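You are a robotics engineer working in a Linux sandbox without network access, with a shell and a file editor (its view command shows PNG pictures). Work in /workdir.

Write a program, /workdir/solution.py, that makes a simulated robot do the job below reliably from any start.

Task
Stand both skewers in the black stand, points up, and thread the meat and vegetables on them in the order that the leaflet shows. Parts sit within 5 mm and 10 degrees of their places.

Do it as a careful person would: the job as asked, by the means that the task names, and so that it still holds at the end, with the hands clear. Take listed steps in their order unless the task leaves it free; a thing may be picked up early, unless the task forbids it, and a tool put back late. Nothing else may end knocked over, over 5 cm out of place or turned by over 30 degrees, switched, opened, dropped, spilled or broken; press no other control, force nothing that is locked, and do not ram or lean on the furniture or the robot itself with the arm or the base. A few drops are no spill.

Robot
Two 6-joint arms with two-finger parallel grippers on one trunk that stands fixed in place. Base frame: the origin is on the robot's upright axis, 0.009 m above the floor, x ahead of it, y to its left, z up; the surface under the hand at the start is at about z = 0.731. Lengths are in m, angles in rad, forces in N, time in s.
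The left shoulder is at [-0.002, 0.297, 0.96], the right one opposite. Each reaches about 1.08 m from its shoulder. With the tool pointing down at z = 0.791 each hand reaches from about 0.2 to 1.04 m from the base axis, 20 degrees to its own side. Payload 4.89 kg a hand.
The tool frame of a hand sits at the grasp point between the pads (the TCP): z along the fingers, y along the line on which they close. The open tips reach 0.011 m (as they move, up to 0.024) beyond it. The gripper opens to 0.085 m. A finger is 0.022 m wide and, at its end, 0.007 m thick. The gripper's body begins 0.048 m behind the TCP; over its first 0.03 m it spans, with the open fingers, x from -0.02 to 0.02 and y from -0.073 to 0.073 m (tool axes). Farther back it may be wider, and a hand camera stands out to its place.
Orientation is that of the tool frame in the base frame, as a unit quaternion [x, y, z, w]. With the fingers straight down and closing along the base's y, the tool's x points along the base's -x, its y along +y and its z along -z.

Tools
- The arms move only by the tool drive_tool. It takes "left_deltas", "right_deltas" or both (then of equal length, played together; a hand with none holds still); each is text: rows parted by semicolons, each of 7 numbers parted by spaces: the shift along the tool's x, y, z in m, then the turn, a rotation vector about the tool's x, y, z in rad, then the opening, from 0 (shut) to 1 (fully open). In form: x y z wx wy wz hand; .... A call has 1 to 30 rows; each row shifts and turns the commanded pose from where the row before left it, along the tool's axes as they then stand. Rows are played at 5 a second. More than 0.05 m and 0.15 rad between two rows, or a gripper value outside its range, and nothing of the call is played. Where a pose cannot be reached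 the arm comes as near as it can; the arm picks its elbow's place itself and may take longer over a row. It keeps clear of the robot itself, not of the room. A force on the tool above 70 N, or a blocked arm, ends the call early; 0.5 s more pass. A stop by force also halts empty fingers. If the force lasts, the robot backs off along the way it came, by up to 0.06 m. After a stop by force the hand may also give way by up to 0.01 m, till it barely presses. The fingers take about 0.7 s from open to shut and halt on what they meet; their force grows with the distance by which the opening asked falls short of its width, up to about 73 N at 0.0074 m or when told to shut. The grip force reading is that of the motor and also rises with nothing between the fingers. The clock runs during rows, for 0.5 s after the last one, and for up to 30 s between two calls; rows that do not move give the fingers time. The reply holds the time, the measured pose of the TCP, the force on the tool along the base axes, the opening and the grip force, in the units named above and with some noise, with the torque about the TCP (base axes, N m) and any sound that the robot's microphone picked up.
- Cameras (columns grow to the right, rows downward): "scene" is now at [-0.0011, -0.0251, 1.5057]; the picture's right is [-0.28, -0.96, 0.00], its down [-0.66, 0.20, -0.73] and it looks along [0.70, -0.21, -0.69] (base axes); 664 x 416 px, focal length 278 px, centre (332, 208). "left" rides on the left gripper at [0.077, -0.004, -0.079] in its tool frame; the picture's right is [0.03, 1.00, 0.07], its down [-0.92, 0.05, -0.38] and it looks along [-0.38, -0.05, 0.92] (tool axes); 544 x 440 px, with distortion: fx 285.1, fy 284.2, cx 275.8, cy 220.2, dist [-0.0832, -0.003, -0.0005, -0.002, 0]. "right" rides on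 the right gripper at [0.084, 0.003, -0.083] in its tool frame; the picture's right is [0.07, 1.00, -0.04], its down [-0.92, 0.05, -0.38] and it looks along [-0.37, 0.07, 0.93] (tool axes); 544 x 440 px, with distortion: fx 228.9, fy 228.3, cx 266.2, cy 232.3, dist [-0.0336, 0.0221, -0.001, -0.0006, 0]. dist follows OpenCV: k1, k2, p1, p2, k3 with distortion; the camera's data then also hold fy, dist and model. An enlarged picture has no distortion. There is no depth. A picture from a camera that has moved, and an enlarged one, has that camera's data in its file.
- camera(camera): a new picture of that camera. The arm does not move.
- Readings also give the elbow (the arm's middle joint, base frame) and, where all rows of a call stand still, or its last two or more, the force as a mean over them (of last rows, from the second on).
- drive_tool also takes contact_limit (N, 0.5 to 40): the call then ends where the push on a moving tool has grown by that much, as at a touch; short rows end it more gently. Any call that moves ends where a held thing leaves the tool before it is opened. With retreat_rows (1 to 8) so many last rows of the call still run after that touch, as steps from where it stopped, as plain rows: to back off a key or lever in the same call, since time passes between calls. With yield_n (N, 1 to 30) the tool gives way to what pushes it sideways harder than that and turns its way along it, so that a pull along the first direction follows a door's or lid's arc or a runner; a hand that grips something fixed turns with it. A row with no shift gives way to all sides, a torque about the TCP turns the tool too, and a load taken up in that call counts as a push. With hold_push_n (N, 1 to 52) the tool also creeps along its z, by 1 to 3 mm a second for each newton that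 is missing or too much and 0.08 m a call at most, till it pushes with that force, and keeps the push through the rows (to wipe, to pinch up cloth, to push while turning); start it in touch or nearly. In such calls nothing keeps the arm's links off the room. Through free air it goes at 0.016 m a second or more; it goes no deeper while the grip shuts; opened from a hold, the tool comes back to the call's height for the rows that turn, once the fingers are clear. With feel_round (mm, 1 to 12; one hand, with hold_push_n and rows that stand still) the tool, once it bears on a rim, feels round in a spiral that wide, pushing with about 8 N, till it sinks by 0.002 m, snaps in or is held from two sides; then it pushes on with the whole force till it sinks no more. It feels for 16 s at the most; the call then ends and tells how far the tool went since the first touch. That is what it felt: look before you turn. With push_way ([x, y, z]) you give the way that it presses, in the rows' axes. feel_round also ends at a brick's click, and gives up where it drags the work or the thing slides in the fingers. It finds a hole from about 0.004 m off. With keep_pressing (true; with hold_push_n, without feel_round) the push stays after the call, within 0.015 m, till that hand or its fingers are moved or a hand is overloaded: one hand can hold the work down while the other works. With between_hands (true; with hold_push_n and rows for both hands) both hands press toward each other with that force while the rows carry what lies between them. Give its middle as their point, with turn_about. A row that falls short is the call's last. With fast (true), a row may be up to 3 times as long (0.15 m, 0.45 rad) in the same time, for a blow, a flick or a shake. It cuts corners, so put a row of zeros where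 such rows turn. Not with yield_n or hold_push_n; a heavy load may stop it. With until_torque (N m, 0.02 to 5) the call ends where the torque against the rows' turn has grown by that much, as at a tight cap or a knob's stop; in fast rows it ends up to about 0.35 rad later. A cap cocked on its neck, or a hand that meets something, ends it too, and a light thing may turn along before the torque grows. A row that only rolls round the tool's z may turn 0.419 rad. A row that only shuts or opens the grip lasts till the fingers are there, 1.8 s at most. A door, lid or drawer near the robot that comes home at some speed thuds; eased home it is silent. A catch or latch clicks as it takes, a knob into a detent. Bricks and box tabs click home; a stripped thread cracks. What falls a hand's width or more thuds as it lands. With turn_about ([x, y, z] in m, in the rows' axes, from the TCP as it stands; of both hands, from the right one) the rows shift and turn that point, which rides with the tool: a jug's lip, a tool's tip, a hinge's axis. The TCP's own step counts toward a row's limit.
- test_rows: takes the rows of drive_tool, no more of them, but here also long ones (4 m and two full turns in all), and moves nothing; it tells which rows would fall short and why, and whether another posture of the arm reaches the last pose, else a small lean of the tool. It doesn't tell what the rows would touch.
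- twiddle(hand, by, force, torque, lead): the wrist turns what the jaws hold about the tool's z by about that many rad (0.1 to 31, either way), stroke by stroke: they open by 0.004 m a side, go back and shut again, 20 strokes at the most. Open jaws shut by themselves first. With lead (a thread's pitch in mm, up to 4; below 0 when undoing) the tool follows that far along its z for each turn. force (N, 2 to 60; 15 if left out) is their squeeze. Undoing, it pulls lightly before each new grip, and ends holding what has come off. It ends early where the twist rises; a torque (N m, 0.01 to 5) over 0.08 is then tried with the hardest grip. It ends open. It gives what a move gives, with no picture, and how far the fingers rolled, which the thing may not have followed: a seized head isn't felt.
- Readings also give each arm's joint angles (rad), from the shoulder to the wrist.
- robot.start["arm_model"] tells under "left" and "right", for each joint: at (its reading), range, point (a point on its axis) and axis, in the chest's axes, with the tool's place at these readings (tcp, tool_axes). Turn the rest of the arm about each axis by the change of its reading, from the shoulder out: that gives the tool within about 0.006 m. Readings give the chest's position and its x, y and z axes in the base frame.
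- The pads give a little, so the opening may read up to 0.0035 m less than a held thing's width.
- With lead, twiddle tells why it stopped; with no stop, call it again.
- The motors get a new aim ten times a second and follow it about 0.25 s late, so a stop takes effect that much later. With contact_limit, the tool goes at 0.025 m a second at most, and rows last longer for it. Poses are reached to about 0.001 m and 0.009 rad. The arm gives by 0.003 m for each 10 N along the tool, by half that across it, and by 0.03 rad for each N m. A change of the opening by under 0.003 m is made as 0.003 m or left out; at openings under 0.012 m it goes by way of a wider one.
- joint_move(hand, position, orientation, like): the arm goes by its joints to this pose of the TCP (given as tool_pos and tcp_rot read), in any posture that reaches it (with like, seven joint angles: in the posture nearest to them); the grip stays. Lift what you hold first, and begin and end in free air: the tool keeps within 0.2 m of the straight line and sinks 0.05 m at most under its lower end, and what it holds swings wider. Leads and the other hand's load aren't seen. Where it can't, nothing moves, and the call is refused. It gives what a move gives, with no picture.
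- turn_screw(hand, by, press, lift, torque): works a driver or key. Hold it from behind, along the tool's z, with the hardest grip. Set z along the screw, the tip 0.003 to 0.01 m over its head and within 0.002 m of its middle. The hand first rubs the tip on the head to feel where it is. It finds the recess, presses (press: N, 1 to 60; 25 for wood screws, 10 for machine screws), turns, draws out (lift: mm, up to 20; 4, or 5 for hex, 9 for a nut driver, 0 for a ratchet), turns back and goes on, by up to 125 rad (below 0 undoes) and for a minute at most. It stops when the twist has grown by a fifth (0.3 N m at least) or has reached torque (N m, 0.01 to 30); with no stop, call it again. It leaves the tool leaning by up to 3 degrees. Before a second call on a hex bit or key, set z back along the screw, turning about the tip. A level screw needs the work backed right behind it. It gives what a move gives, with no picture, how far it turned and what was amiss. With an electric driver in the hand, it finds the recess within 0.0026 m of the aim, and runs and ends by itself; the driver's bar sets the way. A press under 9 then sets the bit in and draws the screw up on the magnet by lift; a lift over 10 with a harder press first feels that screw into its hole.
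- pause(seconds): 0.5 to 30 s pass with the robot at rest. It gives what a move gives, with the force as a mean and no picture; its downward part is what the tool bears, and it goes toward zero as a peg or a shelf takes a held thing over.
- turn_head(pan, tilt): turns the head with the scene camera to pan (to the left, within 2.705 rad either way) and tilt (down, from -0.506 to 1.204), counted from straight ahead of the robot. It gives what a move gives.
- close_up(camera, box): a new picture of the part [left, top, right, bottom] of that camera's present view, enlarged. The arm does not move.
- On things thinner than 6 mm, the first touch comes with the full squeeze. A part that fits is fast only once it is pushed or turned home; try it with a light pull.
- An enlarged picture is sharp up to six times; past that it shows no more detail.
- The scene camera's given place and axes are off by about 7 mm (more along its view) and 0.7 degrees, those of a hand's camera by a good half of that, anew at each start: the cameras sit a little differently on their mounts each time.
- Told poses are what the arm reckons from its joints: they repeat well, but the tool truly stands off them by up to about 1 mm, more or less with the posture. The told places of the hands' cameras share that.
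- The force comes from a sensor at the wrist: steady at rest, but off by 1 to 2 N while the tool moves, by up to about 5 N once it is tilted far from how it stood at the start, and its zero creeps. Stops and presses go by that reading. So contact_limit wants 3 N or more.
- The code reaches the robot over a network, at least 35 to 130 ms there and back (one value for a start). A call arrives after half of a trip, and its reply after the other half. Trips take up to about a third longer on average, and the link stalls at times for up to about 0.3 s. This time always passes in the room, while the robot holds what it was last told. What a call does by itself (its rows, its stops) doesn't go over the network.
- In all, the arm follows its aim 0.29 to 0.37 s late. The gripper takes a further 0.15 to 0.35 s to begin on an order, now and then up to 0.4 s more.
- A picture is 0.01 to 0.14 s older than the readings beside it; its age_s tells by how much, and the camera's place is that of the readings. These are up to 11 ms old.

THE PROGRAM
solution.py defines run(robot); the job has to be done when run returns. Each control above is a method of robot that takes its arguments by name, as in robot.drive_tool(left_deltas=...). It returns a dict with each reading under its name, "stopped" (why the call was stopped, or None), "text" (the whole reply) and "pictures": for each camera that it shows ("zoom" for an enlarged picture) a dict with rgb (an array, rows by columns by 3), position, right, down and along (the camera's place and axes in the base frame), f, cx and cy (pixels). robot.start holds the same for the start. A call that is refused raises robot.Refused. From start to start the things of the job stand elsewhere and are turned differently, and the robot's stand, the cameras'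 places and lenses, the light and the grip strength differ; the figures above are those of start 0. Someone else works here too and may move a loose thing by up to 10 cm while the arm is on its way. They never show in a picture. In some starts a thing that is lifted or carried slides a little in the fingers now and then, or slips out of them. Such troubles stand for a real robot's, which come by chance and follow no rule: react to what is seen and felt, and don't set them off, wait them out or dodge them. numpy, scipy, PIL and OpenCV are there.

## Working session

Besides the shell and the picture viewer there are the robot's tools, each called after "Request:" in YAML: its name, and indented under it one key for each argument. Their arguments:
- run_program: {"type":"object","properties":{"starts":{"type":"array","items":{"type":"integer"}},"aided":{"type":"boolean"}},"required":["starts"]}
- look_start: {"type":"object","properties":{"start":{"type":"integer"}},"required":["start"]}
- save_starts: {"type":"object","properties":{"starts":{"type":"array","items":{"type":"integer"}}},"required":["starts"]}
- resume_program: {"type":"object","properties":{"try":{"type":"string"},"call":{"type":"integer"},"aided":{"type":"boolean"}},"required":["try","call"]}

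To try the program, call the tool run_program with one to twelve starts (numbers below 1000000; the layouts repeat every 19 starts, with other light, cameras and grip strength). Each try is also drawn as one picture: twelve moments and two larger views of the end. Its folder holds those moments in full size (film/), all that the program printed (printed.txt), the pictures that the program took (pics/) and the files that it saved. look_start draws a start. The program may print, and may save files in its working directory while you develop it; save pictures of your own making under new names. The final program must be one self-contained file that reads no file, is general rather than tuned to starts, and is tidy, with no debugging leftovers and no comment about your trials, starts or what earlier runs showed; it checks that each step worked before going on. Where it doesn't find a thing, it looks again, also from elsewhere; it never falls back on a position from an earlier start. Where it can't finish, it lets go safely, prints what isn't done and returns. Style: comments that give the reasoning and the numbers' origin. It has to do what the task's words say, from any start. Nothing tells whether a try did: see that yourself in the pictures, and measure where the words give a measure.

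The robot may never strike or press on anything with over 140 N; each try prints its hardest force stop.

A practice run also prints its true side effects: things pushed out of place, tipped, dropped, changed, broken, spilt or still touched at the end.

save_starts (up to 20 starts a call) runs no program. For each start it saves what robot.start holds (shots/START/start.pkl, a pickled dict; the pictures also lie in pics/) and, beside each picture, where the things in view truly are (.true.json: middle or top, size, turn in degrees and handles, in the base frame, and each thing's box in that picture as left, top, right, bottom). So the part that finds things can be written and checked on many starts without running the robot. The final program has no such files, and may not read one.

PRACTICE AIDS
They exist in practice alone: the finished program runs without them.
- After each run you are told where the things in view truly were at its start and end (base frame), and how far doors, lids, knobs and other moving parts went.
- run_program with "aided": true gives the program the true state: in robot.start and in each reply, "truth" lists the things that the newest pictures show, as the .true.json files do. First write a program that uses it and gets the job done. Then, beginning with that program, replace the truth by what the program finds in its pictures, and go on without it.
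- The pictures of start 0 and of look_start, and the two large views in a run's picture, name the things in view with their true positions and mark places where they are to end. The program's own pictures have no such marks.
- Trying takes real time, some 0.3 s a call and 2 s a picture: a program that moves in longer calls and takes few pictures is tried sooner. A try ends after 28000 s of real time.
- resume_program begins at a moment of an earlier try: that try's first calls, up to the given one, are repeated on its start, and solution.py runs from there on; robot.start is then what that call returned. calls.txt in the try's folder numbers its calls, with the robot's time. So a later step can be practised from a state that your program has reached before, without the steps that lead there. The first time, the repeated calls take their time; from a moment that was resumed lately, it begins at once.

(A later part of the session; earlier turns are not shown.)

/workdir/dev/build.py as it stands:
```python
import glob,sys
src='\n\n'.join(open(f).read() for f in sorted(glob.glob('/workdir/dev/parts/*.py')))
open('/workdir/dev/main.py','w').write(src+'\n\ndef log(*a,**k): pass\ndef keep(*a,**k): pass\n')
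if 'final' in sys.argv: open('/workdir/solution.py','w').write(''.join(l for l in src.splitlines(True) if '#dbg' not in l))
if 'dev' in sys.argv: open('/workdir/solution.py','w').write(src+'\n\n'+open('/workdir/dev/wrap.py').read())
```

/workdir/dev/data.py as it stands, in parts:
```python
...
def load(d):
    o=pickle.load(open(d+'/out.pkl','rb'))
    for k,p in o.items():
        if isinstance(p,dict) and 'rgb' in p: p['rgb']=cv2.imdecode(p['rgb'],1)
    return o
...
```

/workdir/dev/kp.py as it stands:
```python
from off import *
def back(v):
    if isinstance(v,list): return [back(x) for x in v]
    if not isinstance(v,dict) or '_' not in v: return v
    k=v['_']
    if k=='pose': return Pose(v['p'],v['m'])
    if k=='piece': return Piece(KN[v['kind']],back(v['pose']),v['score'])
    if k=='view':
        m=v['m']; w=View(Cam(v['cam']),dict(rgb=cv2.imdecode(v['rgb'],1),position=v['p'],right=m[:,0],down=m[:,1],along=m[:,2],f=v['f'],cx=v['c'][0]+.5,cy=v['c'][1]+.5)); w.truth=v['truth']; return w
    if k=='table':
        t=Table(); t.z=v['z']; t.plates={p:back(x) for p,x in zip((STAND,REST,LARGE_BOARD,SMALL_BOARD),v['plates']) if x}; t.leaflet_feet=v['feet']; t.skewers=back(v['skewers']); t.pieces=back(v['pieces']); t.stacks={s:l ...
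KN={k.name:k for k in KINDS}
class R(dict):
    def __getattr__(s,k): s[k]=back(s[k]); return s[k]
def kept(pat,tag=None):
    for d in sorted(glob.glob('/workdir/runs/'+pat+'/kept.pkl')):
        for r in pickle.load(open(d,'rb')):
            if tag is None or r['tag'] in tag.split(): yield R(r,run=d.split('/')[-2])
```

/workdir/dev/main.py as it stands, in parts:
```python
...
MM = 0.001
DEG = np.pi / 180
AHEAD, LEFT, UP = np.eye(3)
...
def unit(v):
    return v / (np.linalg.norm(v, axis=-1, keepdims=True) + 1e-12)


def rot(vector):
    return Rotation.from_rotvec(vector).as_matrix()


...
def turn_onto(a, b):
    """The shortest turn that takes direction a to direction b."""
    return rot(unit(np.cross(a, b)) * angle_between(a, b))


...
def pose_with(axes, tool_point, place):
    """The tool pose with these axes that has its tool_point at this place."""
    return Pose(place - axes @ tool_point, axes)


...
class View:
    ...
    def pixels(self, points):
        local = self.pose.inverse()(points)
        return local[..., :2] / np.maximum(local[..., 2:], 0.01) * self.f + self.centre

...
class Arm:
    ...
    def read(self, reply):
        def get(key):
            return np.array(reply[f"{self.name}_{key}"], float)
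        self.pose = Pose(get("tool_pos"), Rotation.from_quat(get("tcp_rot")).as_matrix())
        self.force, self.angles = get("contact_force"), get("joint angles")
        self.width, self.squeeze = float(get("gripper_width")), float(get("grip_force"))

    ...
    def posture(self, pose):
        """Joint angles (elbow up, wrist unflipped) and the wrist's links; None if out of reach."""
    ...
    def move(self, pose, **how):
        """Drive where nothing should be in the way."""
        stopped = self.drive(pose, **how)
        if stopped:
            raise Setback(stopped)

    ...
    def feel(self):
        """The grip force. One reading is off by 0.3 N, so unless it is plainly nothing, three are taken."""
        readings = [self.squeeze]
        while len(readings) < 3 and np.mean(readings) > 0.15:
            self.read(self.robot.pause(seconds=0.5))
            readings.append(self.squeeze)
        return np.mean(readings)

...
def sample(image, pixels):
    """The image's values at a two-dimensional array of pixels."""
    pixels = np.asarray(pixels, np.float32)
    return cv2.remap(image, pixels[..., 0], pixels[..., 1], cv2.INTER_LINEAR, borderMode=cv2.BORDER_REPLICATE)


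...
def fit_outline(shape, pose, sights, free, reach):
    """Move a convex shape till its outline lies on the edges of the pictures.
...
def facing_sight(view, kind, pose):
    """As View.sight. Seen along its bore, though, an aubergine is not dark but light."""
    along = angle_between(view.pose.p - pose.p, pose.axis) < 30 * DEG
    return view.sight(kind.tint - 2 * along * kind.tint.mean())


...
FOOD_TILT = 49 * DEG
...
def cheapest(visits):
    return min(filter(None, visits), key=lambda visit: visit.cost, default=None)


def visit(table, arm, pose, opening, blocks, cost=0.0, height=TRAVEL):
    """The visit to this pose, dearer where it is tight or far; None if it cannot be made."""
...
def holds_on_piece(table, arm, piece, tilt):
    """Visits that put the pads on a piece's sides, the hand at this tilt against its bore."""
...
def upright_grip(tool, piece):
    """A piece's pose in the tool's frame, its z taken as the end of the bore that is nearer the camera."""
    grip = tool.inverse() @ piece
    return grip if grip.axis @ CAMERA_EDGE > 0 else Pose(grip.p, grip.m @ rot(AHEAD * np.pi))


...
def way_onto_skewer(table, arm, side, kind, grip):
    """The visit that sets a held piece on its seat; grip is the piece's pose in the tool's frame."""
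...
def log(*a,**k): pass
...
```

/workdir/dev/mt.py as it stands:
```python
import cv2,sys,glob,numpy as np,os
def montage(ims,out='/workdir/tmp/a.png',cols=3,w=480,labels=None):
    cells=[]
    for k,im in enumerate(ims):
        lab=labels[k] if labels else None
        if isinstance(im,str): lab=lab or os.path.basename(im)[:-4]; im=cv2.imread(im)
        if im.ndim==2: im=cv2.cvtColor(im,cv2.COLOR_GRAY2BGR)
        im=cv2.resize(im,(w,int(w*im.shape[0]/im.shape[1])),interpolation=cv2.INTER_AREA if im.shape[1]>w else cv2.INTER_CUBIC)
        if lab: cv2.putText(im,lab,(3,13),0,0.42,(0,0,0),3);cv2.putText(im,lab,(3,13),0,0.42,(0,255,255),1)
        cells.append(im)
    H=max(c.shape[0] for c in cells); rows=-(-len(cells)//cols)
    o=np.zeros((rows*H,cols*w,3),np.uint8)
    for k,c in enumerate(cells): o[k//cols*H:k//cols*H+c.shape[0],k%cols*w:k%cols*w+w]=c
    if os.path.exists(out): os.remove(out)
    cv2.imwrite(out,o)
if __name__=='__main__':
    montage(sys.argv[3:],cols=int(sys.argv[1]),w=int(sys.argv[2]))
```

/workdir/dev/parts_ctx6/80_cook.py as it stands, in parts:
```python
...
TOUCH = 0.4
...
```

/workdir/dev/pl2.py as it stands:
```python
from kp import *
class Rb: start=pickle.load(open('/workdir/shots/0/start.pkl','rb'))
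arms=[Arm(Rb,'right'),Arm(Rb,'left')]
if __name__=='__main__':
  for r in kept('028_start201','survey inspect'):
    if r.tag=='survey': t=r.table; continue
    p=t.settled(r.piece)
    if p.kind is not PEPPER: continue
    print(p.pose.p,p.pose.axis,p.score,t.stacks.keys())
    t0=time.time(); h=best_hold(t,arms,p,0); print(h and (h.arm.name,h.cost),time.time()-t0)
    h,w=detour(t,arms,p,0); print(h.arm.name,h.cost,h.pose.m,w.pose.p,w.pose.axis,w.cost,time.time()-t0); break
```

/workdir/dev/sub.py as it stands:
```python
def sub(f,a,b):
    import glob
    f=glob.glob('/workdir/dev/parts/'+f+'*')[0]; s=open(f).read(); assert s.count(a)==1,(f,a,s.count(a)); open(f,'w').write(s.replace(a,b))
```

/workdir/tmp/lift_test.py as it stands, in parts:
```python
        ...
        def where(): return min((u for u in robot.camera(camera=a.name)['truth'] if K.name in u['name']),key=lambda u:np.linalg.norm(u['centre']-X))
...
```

```bash
cd /workdir/runs && for d in 024* 025* 026* 027* 030* 031* 033*; do echo "== $d $(ls $d | tr '\n' ' ')"; head -c 420 $d/printed.txt; echo; done; tail -14 033_start106/solution.py | cut -c1-220
```

```text
== 024_start1 calls.txt film film.png o.pkl pics printed.txt solution.py 

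== 024_start106 calls.txt film film.png o.pkl pics printed.txt solution.py 

== 025_start1 calls.txt film film.png o.pkl pics printed.txt solution.py 
dict_keys(['stopped', 'text', 'every row is in reach', 'truth', 'pictures']) dict_keys(['stopped', 'text', 'taken', 'truth', 'pictures'])

== 026_start1 calls.txt film film.png o.pkl pics printed.txt solution.py 

== 027_start106 calls.txt film film.png o.pkl pics printed.txt solution.py 

== 027_start110 calls.txt film film.png o.pkl pics printed.txt solution.py 

== 027_start113 calls.txt film film.png o.pkl pics printed.txt solution.py 

== 027_start117 calls.txt film film.png o.pkl pics printed.txt solution.py 

== 030_start203 calls.txt film film.png printed.txt solution.py 
[ 0.6777 -0.2806  0.8114]
-0.008673 -0.000020 0.007551 -0.078979 -0.000185 0.068764 0.570000;-0.008673 -0.000020 0.007551 -0.078979 -0.000185 0.068764 0.570000;-0.008673 -0.000020 0.007551 -0.078979 -0.000185 0.068764 0.570000;-0.008673 -0.000020 0.007551 -0.078979 -0.000185 0.068764 0.570000
None ['time_s: 17.7', 'right_tool_pos: [0.6771, -0.2832, 0.7997]', 'right_tcp_rot: [0.909, 0.042, 0.414, -0.013]', 'right_cont
== 031_start203 calls.txt film film.png pics printed.txt solution.py 
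151:35.97,1.0>0.6,1,0 142:35.58,0.7>1.0,15,-2 132:35.43,1.2>0.8,-0,0 124:35.70,1.1>0.7,13,-4 113:35.52,1.2>0.8,-0,0 105:35.40,0.9>1.2,-0,0 98:35.79,0.7>0.7,15,3 

== 031_start207 calls.txt film film.png pics printed.txt solution.py 
39:35.97,1.8>1.6,-0,0 31:36.24,2.0>2.0,-0,0 23:35.97,1.8>2.2,-0,0 15:36.06,1.9>1.8,-0,0 7:36.21,2.0>1.8,-0,0 0:36.12,1.1>0.9,-1,0 173:36.03,1.9>1.8,-0,0 

== 033_start106 calls.txt film film.png pics printed.txt solution.py 
22 0.0 22 0.0 | tom -0.9,1.0,1 -0.7,0.8,1 -0.8,1.3,-0 -0.4,1.0,-0 -0.2,0.9,1 | tom -0.4,1.1,-0 -0.8,0.5,-0 -0.4,0.7,-0 -0.7,0.4,1 -0.7,0.7,-0 
== 033_start110 calls.txt film film.png pics printed.txt solution.py 
61 0.0 66 0.0 | pep -0.6,2.1,-0 -0.6,2.0,-0 | tom -0.8,2.2,1 -1.0,2.4,1 -0.7,2.3,1 -0.9,2.0,1 -0.6,1.9,-0 | kof -0.7,2.8,1 -0.9,2.2,1 | kof -0.8,2.4,1 -0.9,2.3,1 | tom -0.8,2.5,1 -0.6,1.8,1 -0.4,1.9,1 -0.8,1.7,-0 -0.6,2.1,1 
== 033_start117 calls.txt film film.png pics printed.txt solution.py 
19 0.0 14 0.0 
== 033_start203 calls.txt film film.png pics printed.txt solution.py 
54 0.0 54 0.0 | pep -0.5,2.6,-0 -0.6,2.6,-0 | kof 0.0,2.4,-0 0.7,3.1,-0 | kof 0.2,2.5,-0 0.7,2.7,-0 | tom -0.9,1.5,1 -1.2,1.4,1 -1.1,1.6,1 -1.2,1.4,-0 -0.9,1.3,-0 
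== 033_start204 calls.txt film film.png pics printed.txt solution.py 
21 0.0 21 0.0 | pep -0.5,1.8,-0 -0.5,1.4,-0 | tom -1.1,0.6,-0 -0.7,1.3,1 -0.9,0.9,1 -0.8,1.0,-0 -0.4,0.7,1 | kof -0.2,1.7,1 -0.6,1.5,1 | kof -0.8,1.6,1 -1.1,1.3,-0 | tom -0.5,0.9,-0 -0.1,0.8,1 -0.4,1.1,-0 -0.4,1.0,-0 -0.6,1.2,-0 
        P=max(Ps,key=lambda P:P.axis@(X-a.base))
        def where(): return min((u for u in robot.camera(camera=a.name)['truth'] if K.name in u['name']),key=lambda u:np.linalg.norm(u['centre']-X))
        sg=1 if a.reaches(P,Pose(P.p,rot(UP*.7)@P.m)) else -1 if a.reaches(P,Pose(P.p,rot(-UP*.7)@P.m)) else 0
        a.swing(P+0.3*UP); a.jaws(K.girth+.012); a.move(P+0.05*UP)
        print('|',K.name[:3],end=' ')
        for i in range(5 if K is TOMATO else 2):
          try:
            u=where(); Q=pose_with(rot(UP*sg*i*8*DEG*(not K.square))@P.m,PAD_CORNER,u['centre']+UP*(0.005-K.height/2))
            a.move(Q+.004*UP); a.drive(Q,step=.004,contact_limit=4)
            c.pinch(a,K.girth); F=a.feel(); u=where(); B=a.aim; st=a.drive(B+.015*UP,step=.015,rest=25); v=where()
            print('%.1f,%.1f,%.0f'%((a.opening-K.girth)/MM,F,15-(v['centre'][2]-u['centre'][2])/MM),end=' ')
            a.drive(B,step=.002,contact_limit=4); a.jaws(K.girth+.012)
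          except Setback as e: print('X',end=' '); break
        c.park(a)
```

```bash
cd /workdir/dev && tail -22 ../runs/027_start106/solution.py | cut -c1-200; cat gp5.py
```

```text
        blocks=[Block(Pose(o+.02*UP),.024) for o in others]+[Block(Pose(np.array(u['centre'])+.02*UP,rot(UP*u['yaw']*DEG)),.002,np.array(u['size'][:2])/2) for u in T if 'stand' in u['name'] or 'rest' 
        hds=[t['yaw']*DEG+k*np.pi/2 for k in range(4)] if K.square else np.arange(0,360,10)*DEG
        Ps=[pose_with(hand_axes(hd,FOOD_TILT),PAD_CORNER,X+UP*(0.005-K.height/2)) for hd in hds]
        Ps=[P for P in Ps if a.reaches(P,P+0.3*UP) and c.table.room(a,P,.055,blocks)>.002]
        if not Ps: continue
        P=max(Ps,key=lambda P:P.axis@(X-a.base))
        def rd(r): return [r['time_s'],bool(r['stopped']),r[a.name+'_gripper_width']*1000,r[a.name+'_grip_force']]
        def j(w): a.opening=w*MM; return rd(robot.drive_tool(**{a.name+'_deltas':'0 0 0 0 0 0 %.6f'%(w/85)}))
        def where(): return min((np.array(u['centre']) for u in robot.camera(camera=a.name)['truth'] if K.name in u['name']),key=lambda p:np.linalg.norm(p-X),default=X)
        try:
            a.swing(P+0.3*UP); a.jaws(K.girth+.012); a.move(P+0.05*UP); a.drive(P,step=.004,contact_limit=4)
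            rec=[]; lifts=[]; out.append((K.name,a.name,K.girth/MM,rec,lifts)); d=1.4; lifted=False; touched=False
            while d>-3:
                w=K.girth/MM+d; o=j(K.girth/MM+9); r=j(w); p=rd(robot.pause(seconds=.5)); rec.append((w,o,r,p))
                if r[1] or r[0]-o[0]>1.95 or max(r[3],p[3])>12: break
                touched|=r[3]+p[3]>.6
                if not lifted and r[3]+p[3]>.9:
                    lifted=True; B=a.aim; x0=where(); st=a.drive(B+.012*UP,step=.004,rest=25); lifts.append((d,st,a.squeeze,(where()-x0)/MM)); a.drive(B,step=.002,contact_limit=4)
                d-=0.033 if touched else 0.2
            a.aim=a.pose; a.jaws(K.girth+.012); c.park(a)
        except Setback as e: print(e); c.park(a)
    pickle.dump(out,open('o.pkl','wb'))
import pickle,glob,numpy as np
from scipy.optimize import differential_evolution
def sim(x,w):
    W,k,rho,ph=x; tau=ph; out=[]
    for a in w:
        tau=tau+np.round(a-tau); d=max(W-tau,0); out.append(d); tau+=d*(1-rho)
    return np.array(out)
for d in sorted(glob.glob('../runs/027*/o.pkl')):
  for name,arm,g,rec,lifts in pickle.load(open(d,'rb')):
    w=np.array([r[0] for r in rec]); F=np.array([(r[2][3]+r[3][3])/2 for r in rec]); M=np.array([(r[2][2]+r[3][2])/2 for r in rec]); O=np.array([r[1][2] for r in rec])
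    print(d[-9:-6],name[:3],len(w),'F',' '.join('%.1f'%f for f in F[-14:]),'| m-a',' '.join('%.1f'%f for f in (M-w)[-6:]),'| tau-a',' '.join('%.1f'%f for f in ((O-w+.5)%1-.5)[-6:]),'dt %.1f'%(rec[-1][2][0]-rec[-1][1][0]),rec[-1][2][1])
```

```bash
cd /workdir/dev && cat > gp6.py <<'E'
import pickle,glob,numpy as np,cv2
ims=[]
for d in sorted(glob.glob('../runs/027*/o.pkl')):
  for name,arm,g,rec,lifts in pickle.load(open(d,'rb')):
    if len(rec)<5: continue
    w=np.array([r[0] for r in rec]); F=np.array([(r[2][3]+r[3][3])/2 for r in rec]); M=np.array([(r[2][2]+r[3][2])/2 for r in rec])
    im=np.full((200,300,3),255,np.uint8); X=lambda v:int(290-(v-w[-1])*120); Y=lambda v:int(190-v*35)
    for k in range(6): cv2.line(im,(0,Y(k)),(300,Y(k)),(220,220,220))
    for k in range(3): cv2.line(im,(X(w[-1]+k),0),(X(w[-1]+k),200),(220,220,220))
    for a,f,m in zip(w,F,M): cv2.circle(im,(X(a),Y(min(f,5.3))),2,(0,0,255),-1); cv2.circle(im,(X(a),Y(2*(m-a))),1,(255,0,0),-1)
    cv2.putText(im,d[-9:-6]+' '+name+' '+arm[0]+' %.1f'%(w[-1]-g),(3,12),0,.45,(0,0,0)); cv2.rectangle(im,(0,0),(299,199),(0,0,0)); ims.append(im)
from mt import montage
montage(ims,cols=5,w=300)
E
python gp6.py
```

```text
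(no output)
```

View /workdir/tmp/a.png

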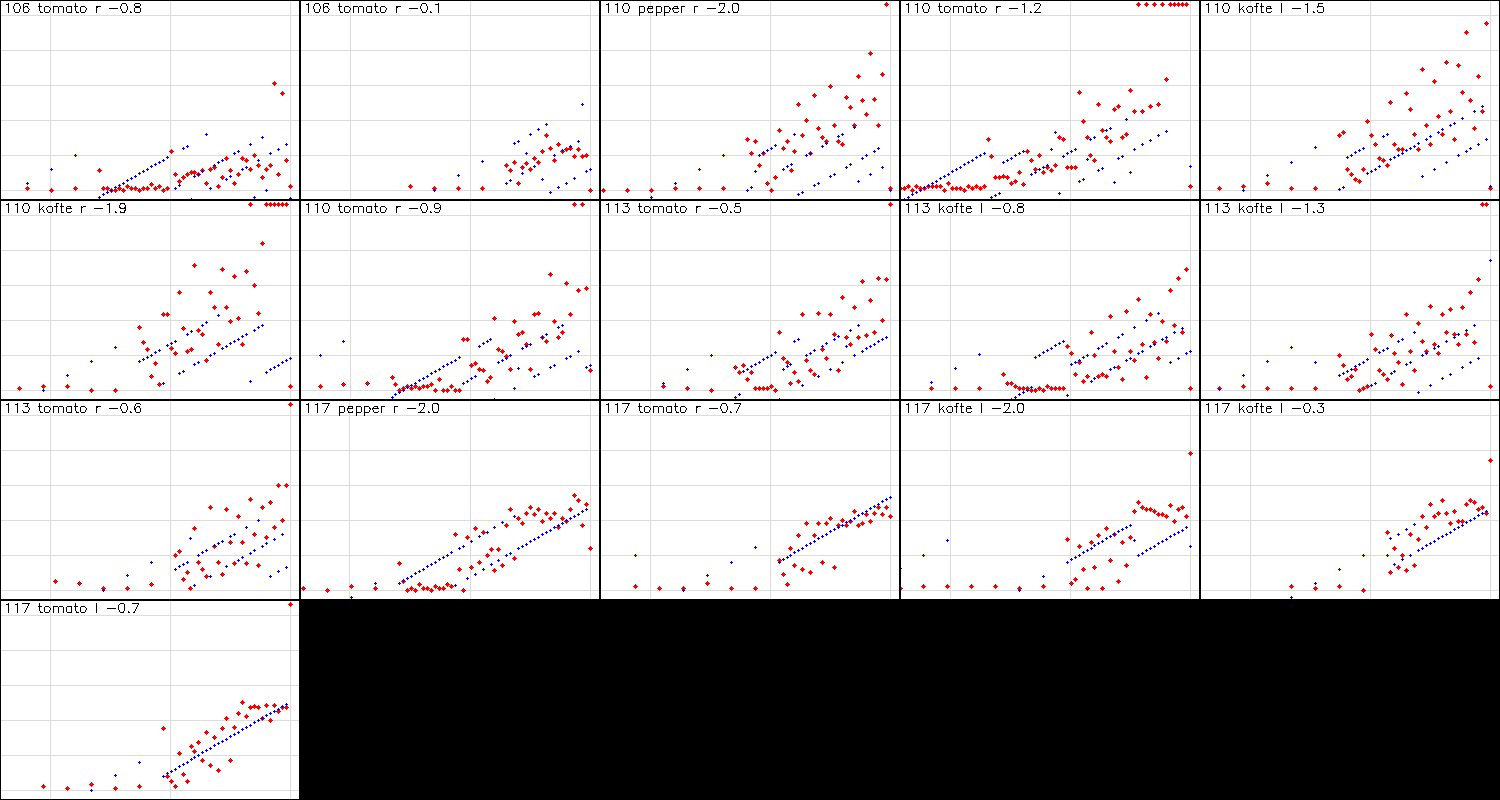

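```bash
cd /workdir/dev && cat > fb1.py <<'E'
from kp import *
import collections,os
def fb(view, kind, pose, mode):
    cell, line = 0.25 * MM, unit(view.pose.p - pose.p)
    plane = turn_onto(UP, line)[:, :2]
    steps = np.arange(-80, 81) * cell
    grid = np.stack(np.meshgrid(steps, steps), -1)
    mouth = kind.height / 2 - 1.5 * MM
    patch = sample(view.colours, view.pixels(pose.p + grid @ plane.T))
    radius = np.linalg.norm(grid, axis=-1)
    face = np.median(patch[radius < 11 * MM], 0)
    darker = np.max(face - patch, -1) / (0.4 * face.max() + 1e-6)
    col=2 * np.linalg.norm(unit(patch) - unit(face), axis=-1)
    if mode==1: darker=np.maximum(darker,0)
    if mode==2: darker=np.abs(darker)
    if mode==3: darker=np.where(radius<4*MM,np.abs(darker),darker)
    odd = np.clip(darker + col, 0, 1)
    near = radius[52:-52, 52:-52]
    disc, ring = near < 3.9 * MM, (near > 4.5 * MM) & (near < 7 * MM)
    response = cv2.filter2D(odd.astype(np.float32), -1, (disc / disc.sum() - ring / ring.sum()).astype(np.float32))
    response[radius > 0.95 * mouth] = 0
    peak = response > 0.9 * response.max()
    if not peak.any(): return pose.axis, 0.0
    aside = plane @ grid[peak].mean(0) * (1 - mouth / np.linalg.norm(view.pose.p - pose.p))
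    return unit(aside + line * np.sqrt(mouth ** 2 - aside @ aside)), float(response.max())
D=[]
for r in list(kept('028*','taken hover'))+list(kept('023*','taken hover'))+list(kept('034*','sight last')):
    if r.tag=='last': first=True; continue
    K=KN[r.kind]
    if r.tag=='sight':
        if first: g0=r.grip
        pose,fit,new=r.pose,r.fit,first; first=False
    else:
        g0=r.grip; P=r.tool@r.grip; pose,fit=fit_outline(K.shape,P,[facing_sight(r.view,K,P)],(1,1,1,0,0,K.square),4*MM); new=r.tag=='taken'
    if fit>.3: D.append((K,r.view,pose,r.tool,g0,new))
for mode in range(4):
    S=collections.defaultdict(list)
    for K,v,pose,tool,g0,new in D:
        b,c=fb(v,K,pose,mode); a=np.arcsin(np.cross(g0.axis,b@tool.m)[1])/DEG
        if new: a0=a
        S[K.name].append((a,a-a0,c))
    print(mode,*['%s abs %.0f..%.0f dif %.0f c%.2f |'%(k[:3],min(x[0] for x in s),max(x[0] for x in s),max(abs(x[1]) for x in s),min(x[2] for x in s)) for k,s in S.items()])
E
python fb1.py
```

```text
0 oni abs -2..1 dif 3 c0.87 | aub abs 1..4 dif 2 c0.64 | lam abs -4..3 dif 3 c0.48 | kof abs -13..0 dif 12 c0.44 | pep abs -0..53 dif 40 c0.17 | tom abs -2..1 dif 2 c0.54 |
1 oni abs -2..1 dif 3 c0.85 | aub abs 1..4 dif 2 c0.64 | lam abs -2..4 dif 3 c0.47 | kof abs -9..1 dif 8 c0.49 | pep abs 0..23 dif 22 c0.28 | tom abs -1..2 dif 2 c0.51 |
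2 oni abs -2..3 dif 4 c0.67 | aub abs 1..4 dif 2 c0.62 | lam abs -1..6 dif 5 c0.47 | kof abs -5..2 dif 4 c0.53 | pep abs 1..12 dif 9 c0.45 | tom abs -0..3 dif 2 c0.48 |
3 oni abs -2..1 dif 3 c0.88 | aub abs 1..4 dif 2 c0.64 | lam abs -4..3 dif 3 c0.48 | kof abs -6..0 dif 5 c0.56 | pep abs -0..10 dif 5 c0.50 | tom abs -2..1 dif 2 c0.54 |
```

```bash
cd /workdir/dev && python - <<'E'
from sub import sub
sub('50','''    # The bore is darker than the face, or has another colour where one sees through it.
    darker = np.max(face - patch, -1) / (0.4 * face.max() + 1e-6)
    odd = np.clip(darker + 2 * np.linalg.norm(unit(patch) - unit(face), axis=-1), 0, 1)
''','''    # The bore is darker than the face. In the middle, where one may see through it, it can be of any colour.
    darker = np.max(face - patch, -1) / (0.4 * face.max() + 1e-6)
    shaded = np.where(radius < 4 * MM, np.abs(darker), darker)
    odd = np.clip(shaded + 2 * np.linalg.norm(unit(patch) - unit(face), axis=-1), 0, 1)
''')
sub('20','''    def feel(self):
        """The grip force. One reading is off by 0.3 N, so unless it is plainly nothing, three are taken."""
        readings = [self.squeeze]
        while len(readings) < 3 and np.mean(readings) > 0.15:
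            self.read(self.robot.pause(seconds=0.5))
            readings.append(self.squeeze)
        return np.mean(readings)
''','''    def feel(self, limit=TOUCH):
        """The grip force. One reading is off by 0.3 N, so more are taken while their mean is near the limit."""
        readings = [self.squeeze]
        while len(readings) < 8 and np.mean(readings) > 0.15:
            self.read(self.robot.pause(seconds=0.5))
            readings.append(self.squeeze)
            if abs(np.mean(readings) - limit) > 2 * 0.3 / np.sqrt(len(readings)):
                break
        log('  feel', readings)  #dbg
        return np.mean(readings)
''')
sub('20','squeeze = self.feel()','squeeze = self.feel(wanted)')
sub('70','''    opening: float
    cost: float

''','''    opening: float
    cost: float

    @property
    def winding(self):
        """Which way the wrist is wound. With the camera on top it is near one of its two stops."""
        return round(self.arm.posture(self.pose)[0][6] / np.pi)

''')
sub('70','''def way_onto_skewer(table, arm, side, kind, grip):
    """The visit that sets a held piece on its seat; grip is the piece's pose in the tool's frame."""
''','''def way_onto_skewer(table, hold, side, kind, grip):
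    """The visit that sets a piece from this hold on its seat; grip is the piece's pose in the tool's frame."""
''')
sub('70','''    return cheapest(visit(table, arm, pose_with(rot(UP * (normal + degrees * DEG)) @ axes, grip.p, place),
                          kind.girth + 14 * MM, blocks, abs(degrees) / 15) for degrees in range(-80, 81, 5))
''','''    ways = [visit(table, hold.arm, pose_with(rot(UP * (normal + degrees * DEG)) @ axes, grip.p, place),
                  kind.girth + 14 * MM, blocks, abs(degrees) / 15) for degrees in range(-80, 81, 5)]
    for way in filter(None, ways):  # a lightly held piece creeps while the wrist rolls it over
        way.cost += 3 * abs(way.winding - hold.winding)
    return cheapest(ways)
''')
sub('70','''        hold = cheapest(holds_on_piece(table, arm, piece, FOOD_TILT))
        way = hold and way_onto_skewer(table, arm, side, piece.kind, upright_grip(hold.pose, piece.pose))
        if way:
            hold.cost += way.cost
            holds.append(hold)
''','''        dearest_first = sorted(filter(None, holds_on_piece(table, arm, piece, FOOD_TILT)), key=lambda hold: -hold.cost)
        for hold in {hold.winding: hold for hold in dearest_first}.values():
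            way = way_onto_skewer(table, hold, side, piece.kind, upright_grip(hold.pose, piece.pose))
            if way:
                hold.cost += way.cost
                holds.append(hold)
''')
sub('80','way_onto_skewer(table, arm, side','way_onto_skewer(table, load.hold, side')
sub('80','place + UP * (to_point + 20 * MM)), rest=2)','place + UP * (to_point + 20 * MM)), step=0.01, rest=2)')
sub('80','arm.move(seated + UP * (to_point + 7 * MM), rest=1)','arm.move(seated + UP * (to_point + 7 * MM), step=0.01, rest=1)')
sub('80','way.arm.move(way.pose + 0.04 * UP)','way.arm.move(way.pose + 0.04 * UP, step=0.015)')
sub('75','arm.move(next(filter(arm.posture, tops), top))','arm.move(next(filter(arm.posture, tops), top), step=0.02)')
sub('78','(abs(tip) > 14 * DEG)','(abs(tip) > 12 * DEG)')
sub('78','old.axis) > 14 * DEG','old.axis) > 12 * DEG')
sub('75','''            if fit > 0.35:  # they may also hide half of it''','''            if fit > 0.4:  # they may also hide half of it''')
E
cat > tr3.py <<'E'
# in-hand slides from truth: max change of the held thing in the tool frame between pinch/shut and seated/inserted
import pickle,glob,sys,numpy as np
from scipy.spatial.transform import Rotation as Ro
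for d in sorted(glob.glob('../runs/'+sys.argv[1])):
    try: T=pickle.load(open(d+'/trace.pkl','rb')); L=open(d+'/log.txt').read().split('\n')
    except Exception: continue
    print(d.split('start')[1],end=': '); t0=None
    for i,l in enumerate(L):
        w=l.split()
        if len(w)<3: continue
        if w[1]=='inspect': cur=w[2]
        if w[1]=='last': arm=w[3]
        if w[1]=='plane' and w[2]!='scene': arm=w[2]; cur='steel'
        if w[1] in('pinched','shut'): t0=float(w[0]); F=w[4] if w[1]=='pinched' else w[3]
        if w[1] in('seated','inserted','!') and t0:
            out=[]; c0=None
            for r in T:
                if t0-.05<=r['t']<=float(w[0])+.05 and arm+'_tool_pos' in r:
                    p=np.array(r[arm+'_tool_pos']); m=Ro.from_quat(r[arm+'_tcp_rot']).as_matrix()
                    c=sorted([t for t in r.get('truth') or [] if cur in t['name']],key=lambda t:np.linalg.norm(t['centre']-p))
                    if not c: continue
                    c=(c[0]['centre']-p)@m*1000
                    if c0 is None: c0=c
                    else: out.append(np.linalg.norm(c-c0))
            if out and max(out)>3: print(cur[:3],'t%d'%t0,F,'/'.join('%.0f'%o for o in out),end='; ')
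            t0=None
    print()
E
python build.py dev && python pl2.py
```

```text
[ 0.74 -0.27  0.76] [ 0.97 -0.26  0.  ] 0.6351551494600676 dict_keys([0])
('right', np.float64(11.102043452220121)) 0.20474720001220703
left 9.25855134891636 [[-0.73  0.26  0.63]
 [ 0.19  0.97 -0.17]
 [-0.66 -0.   -0.75]] [0.92 0.24 0.78] [ 0.63 -0.17 -0.75] 9.25855134891636 0.5145313739776611
```

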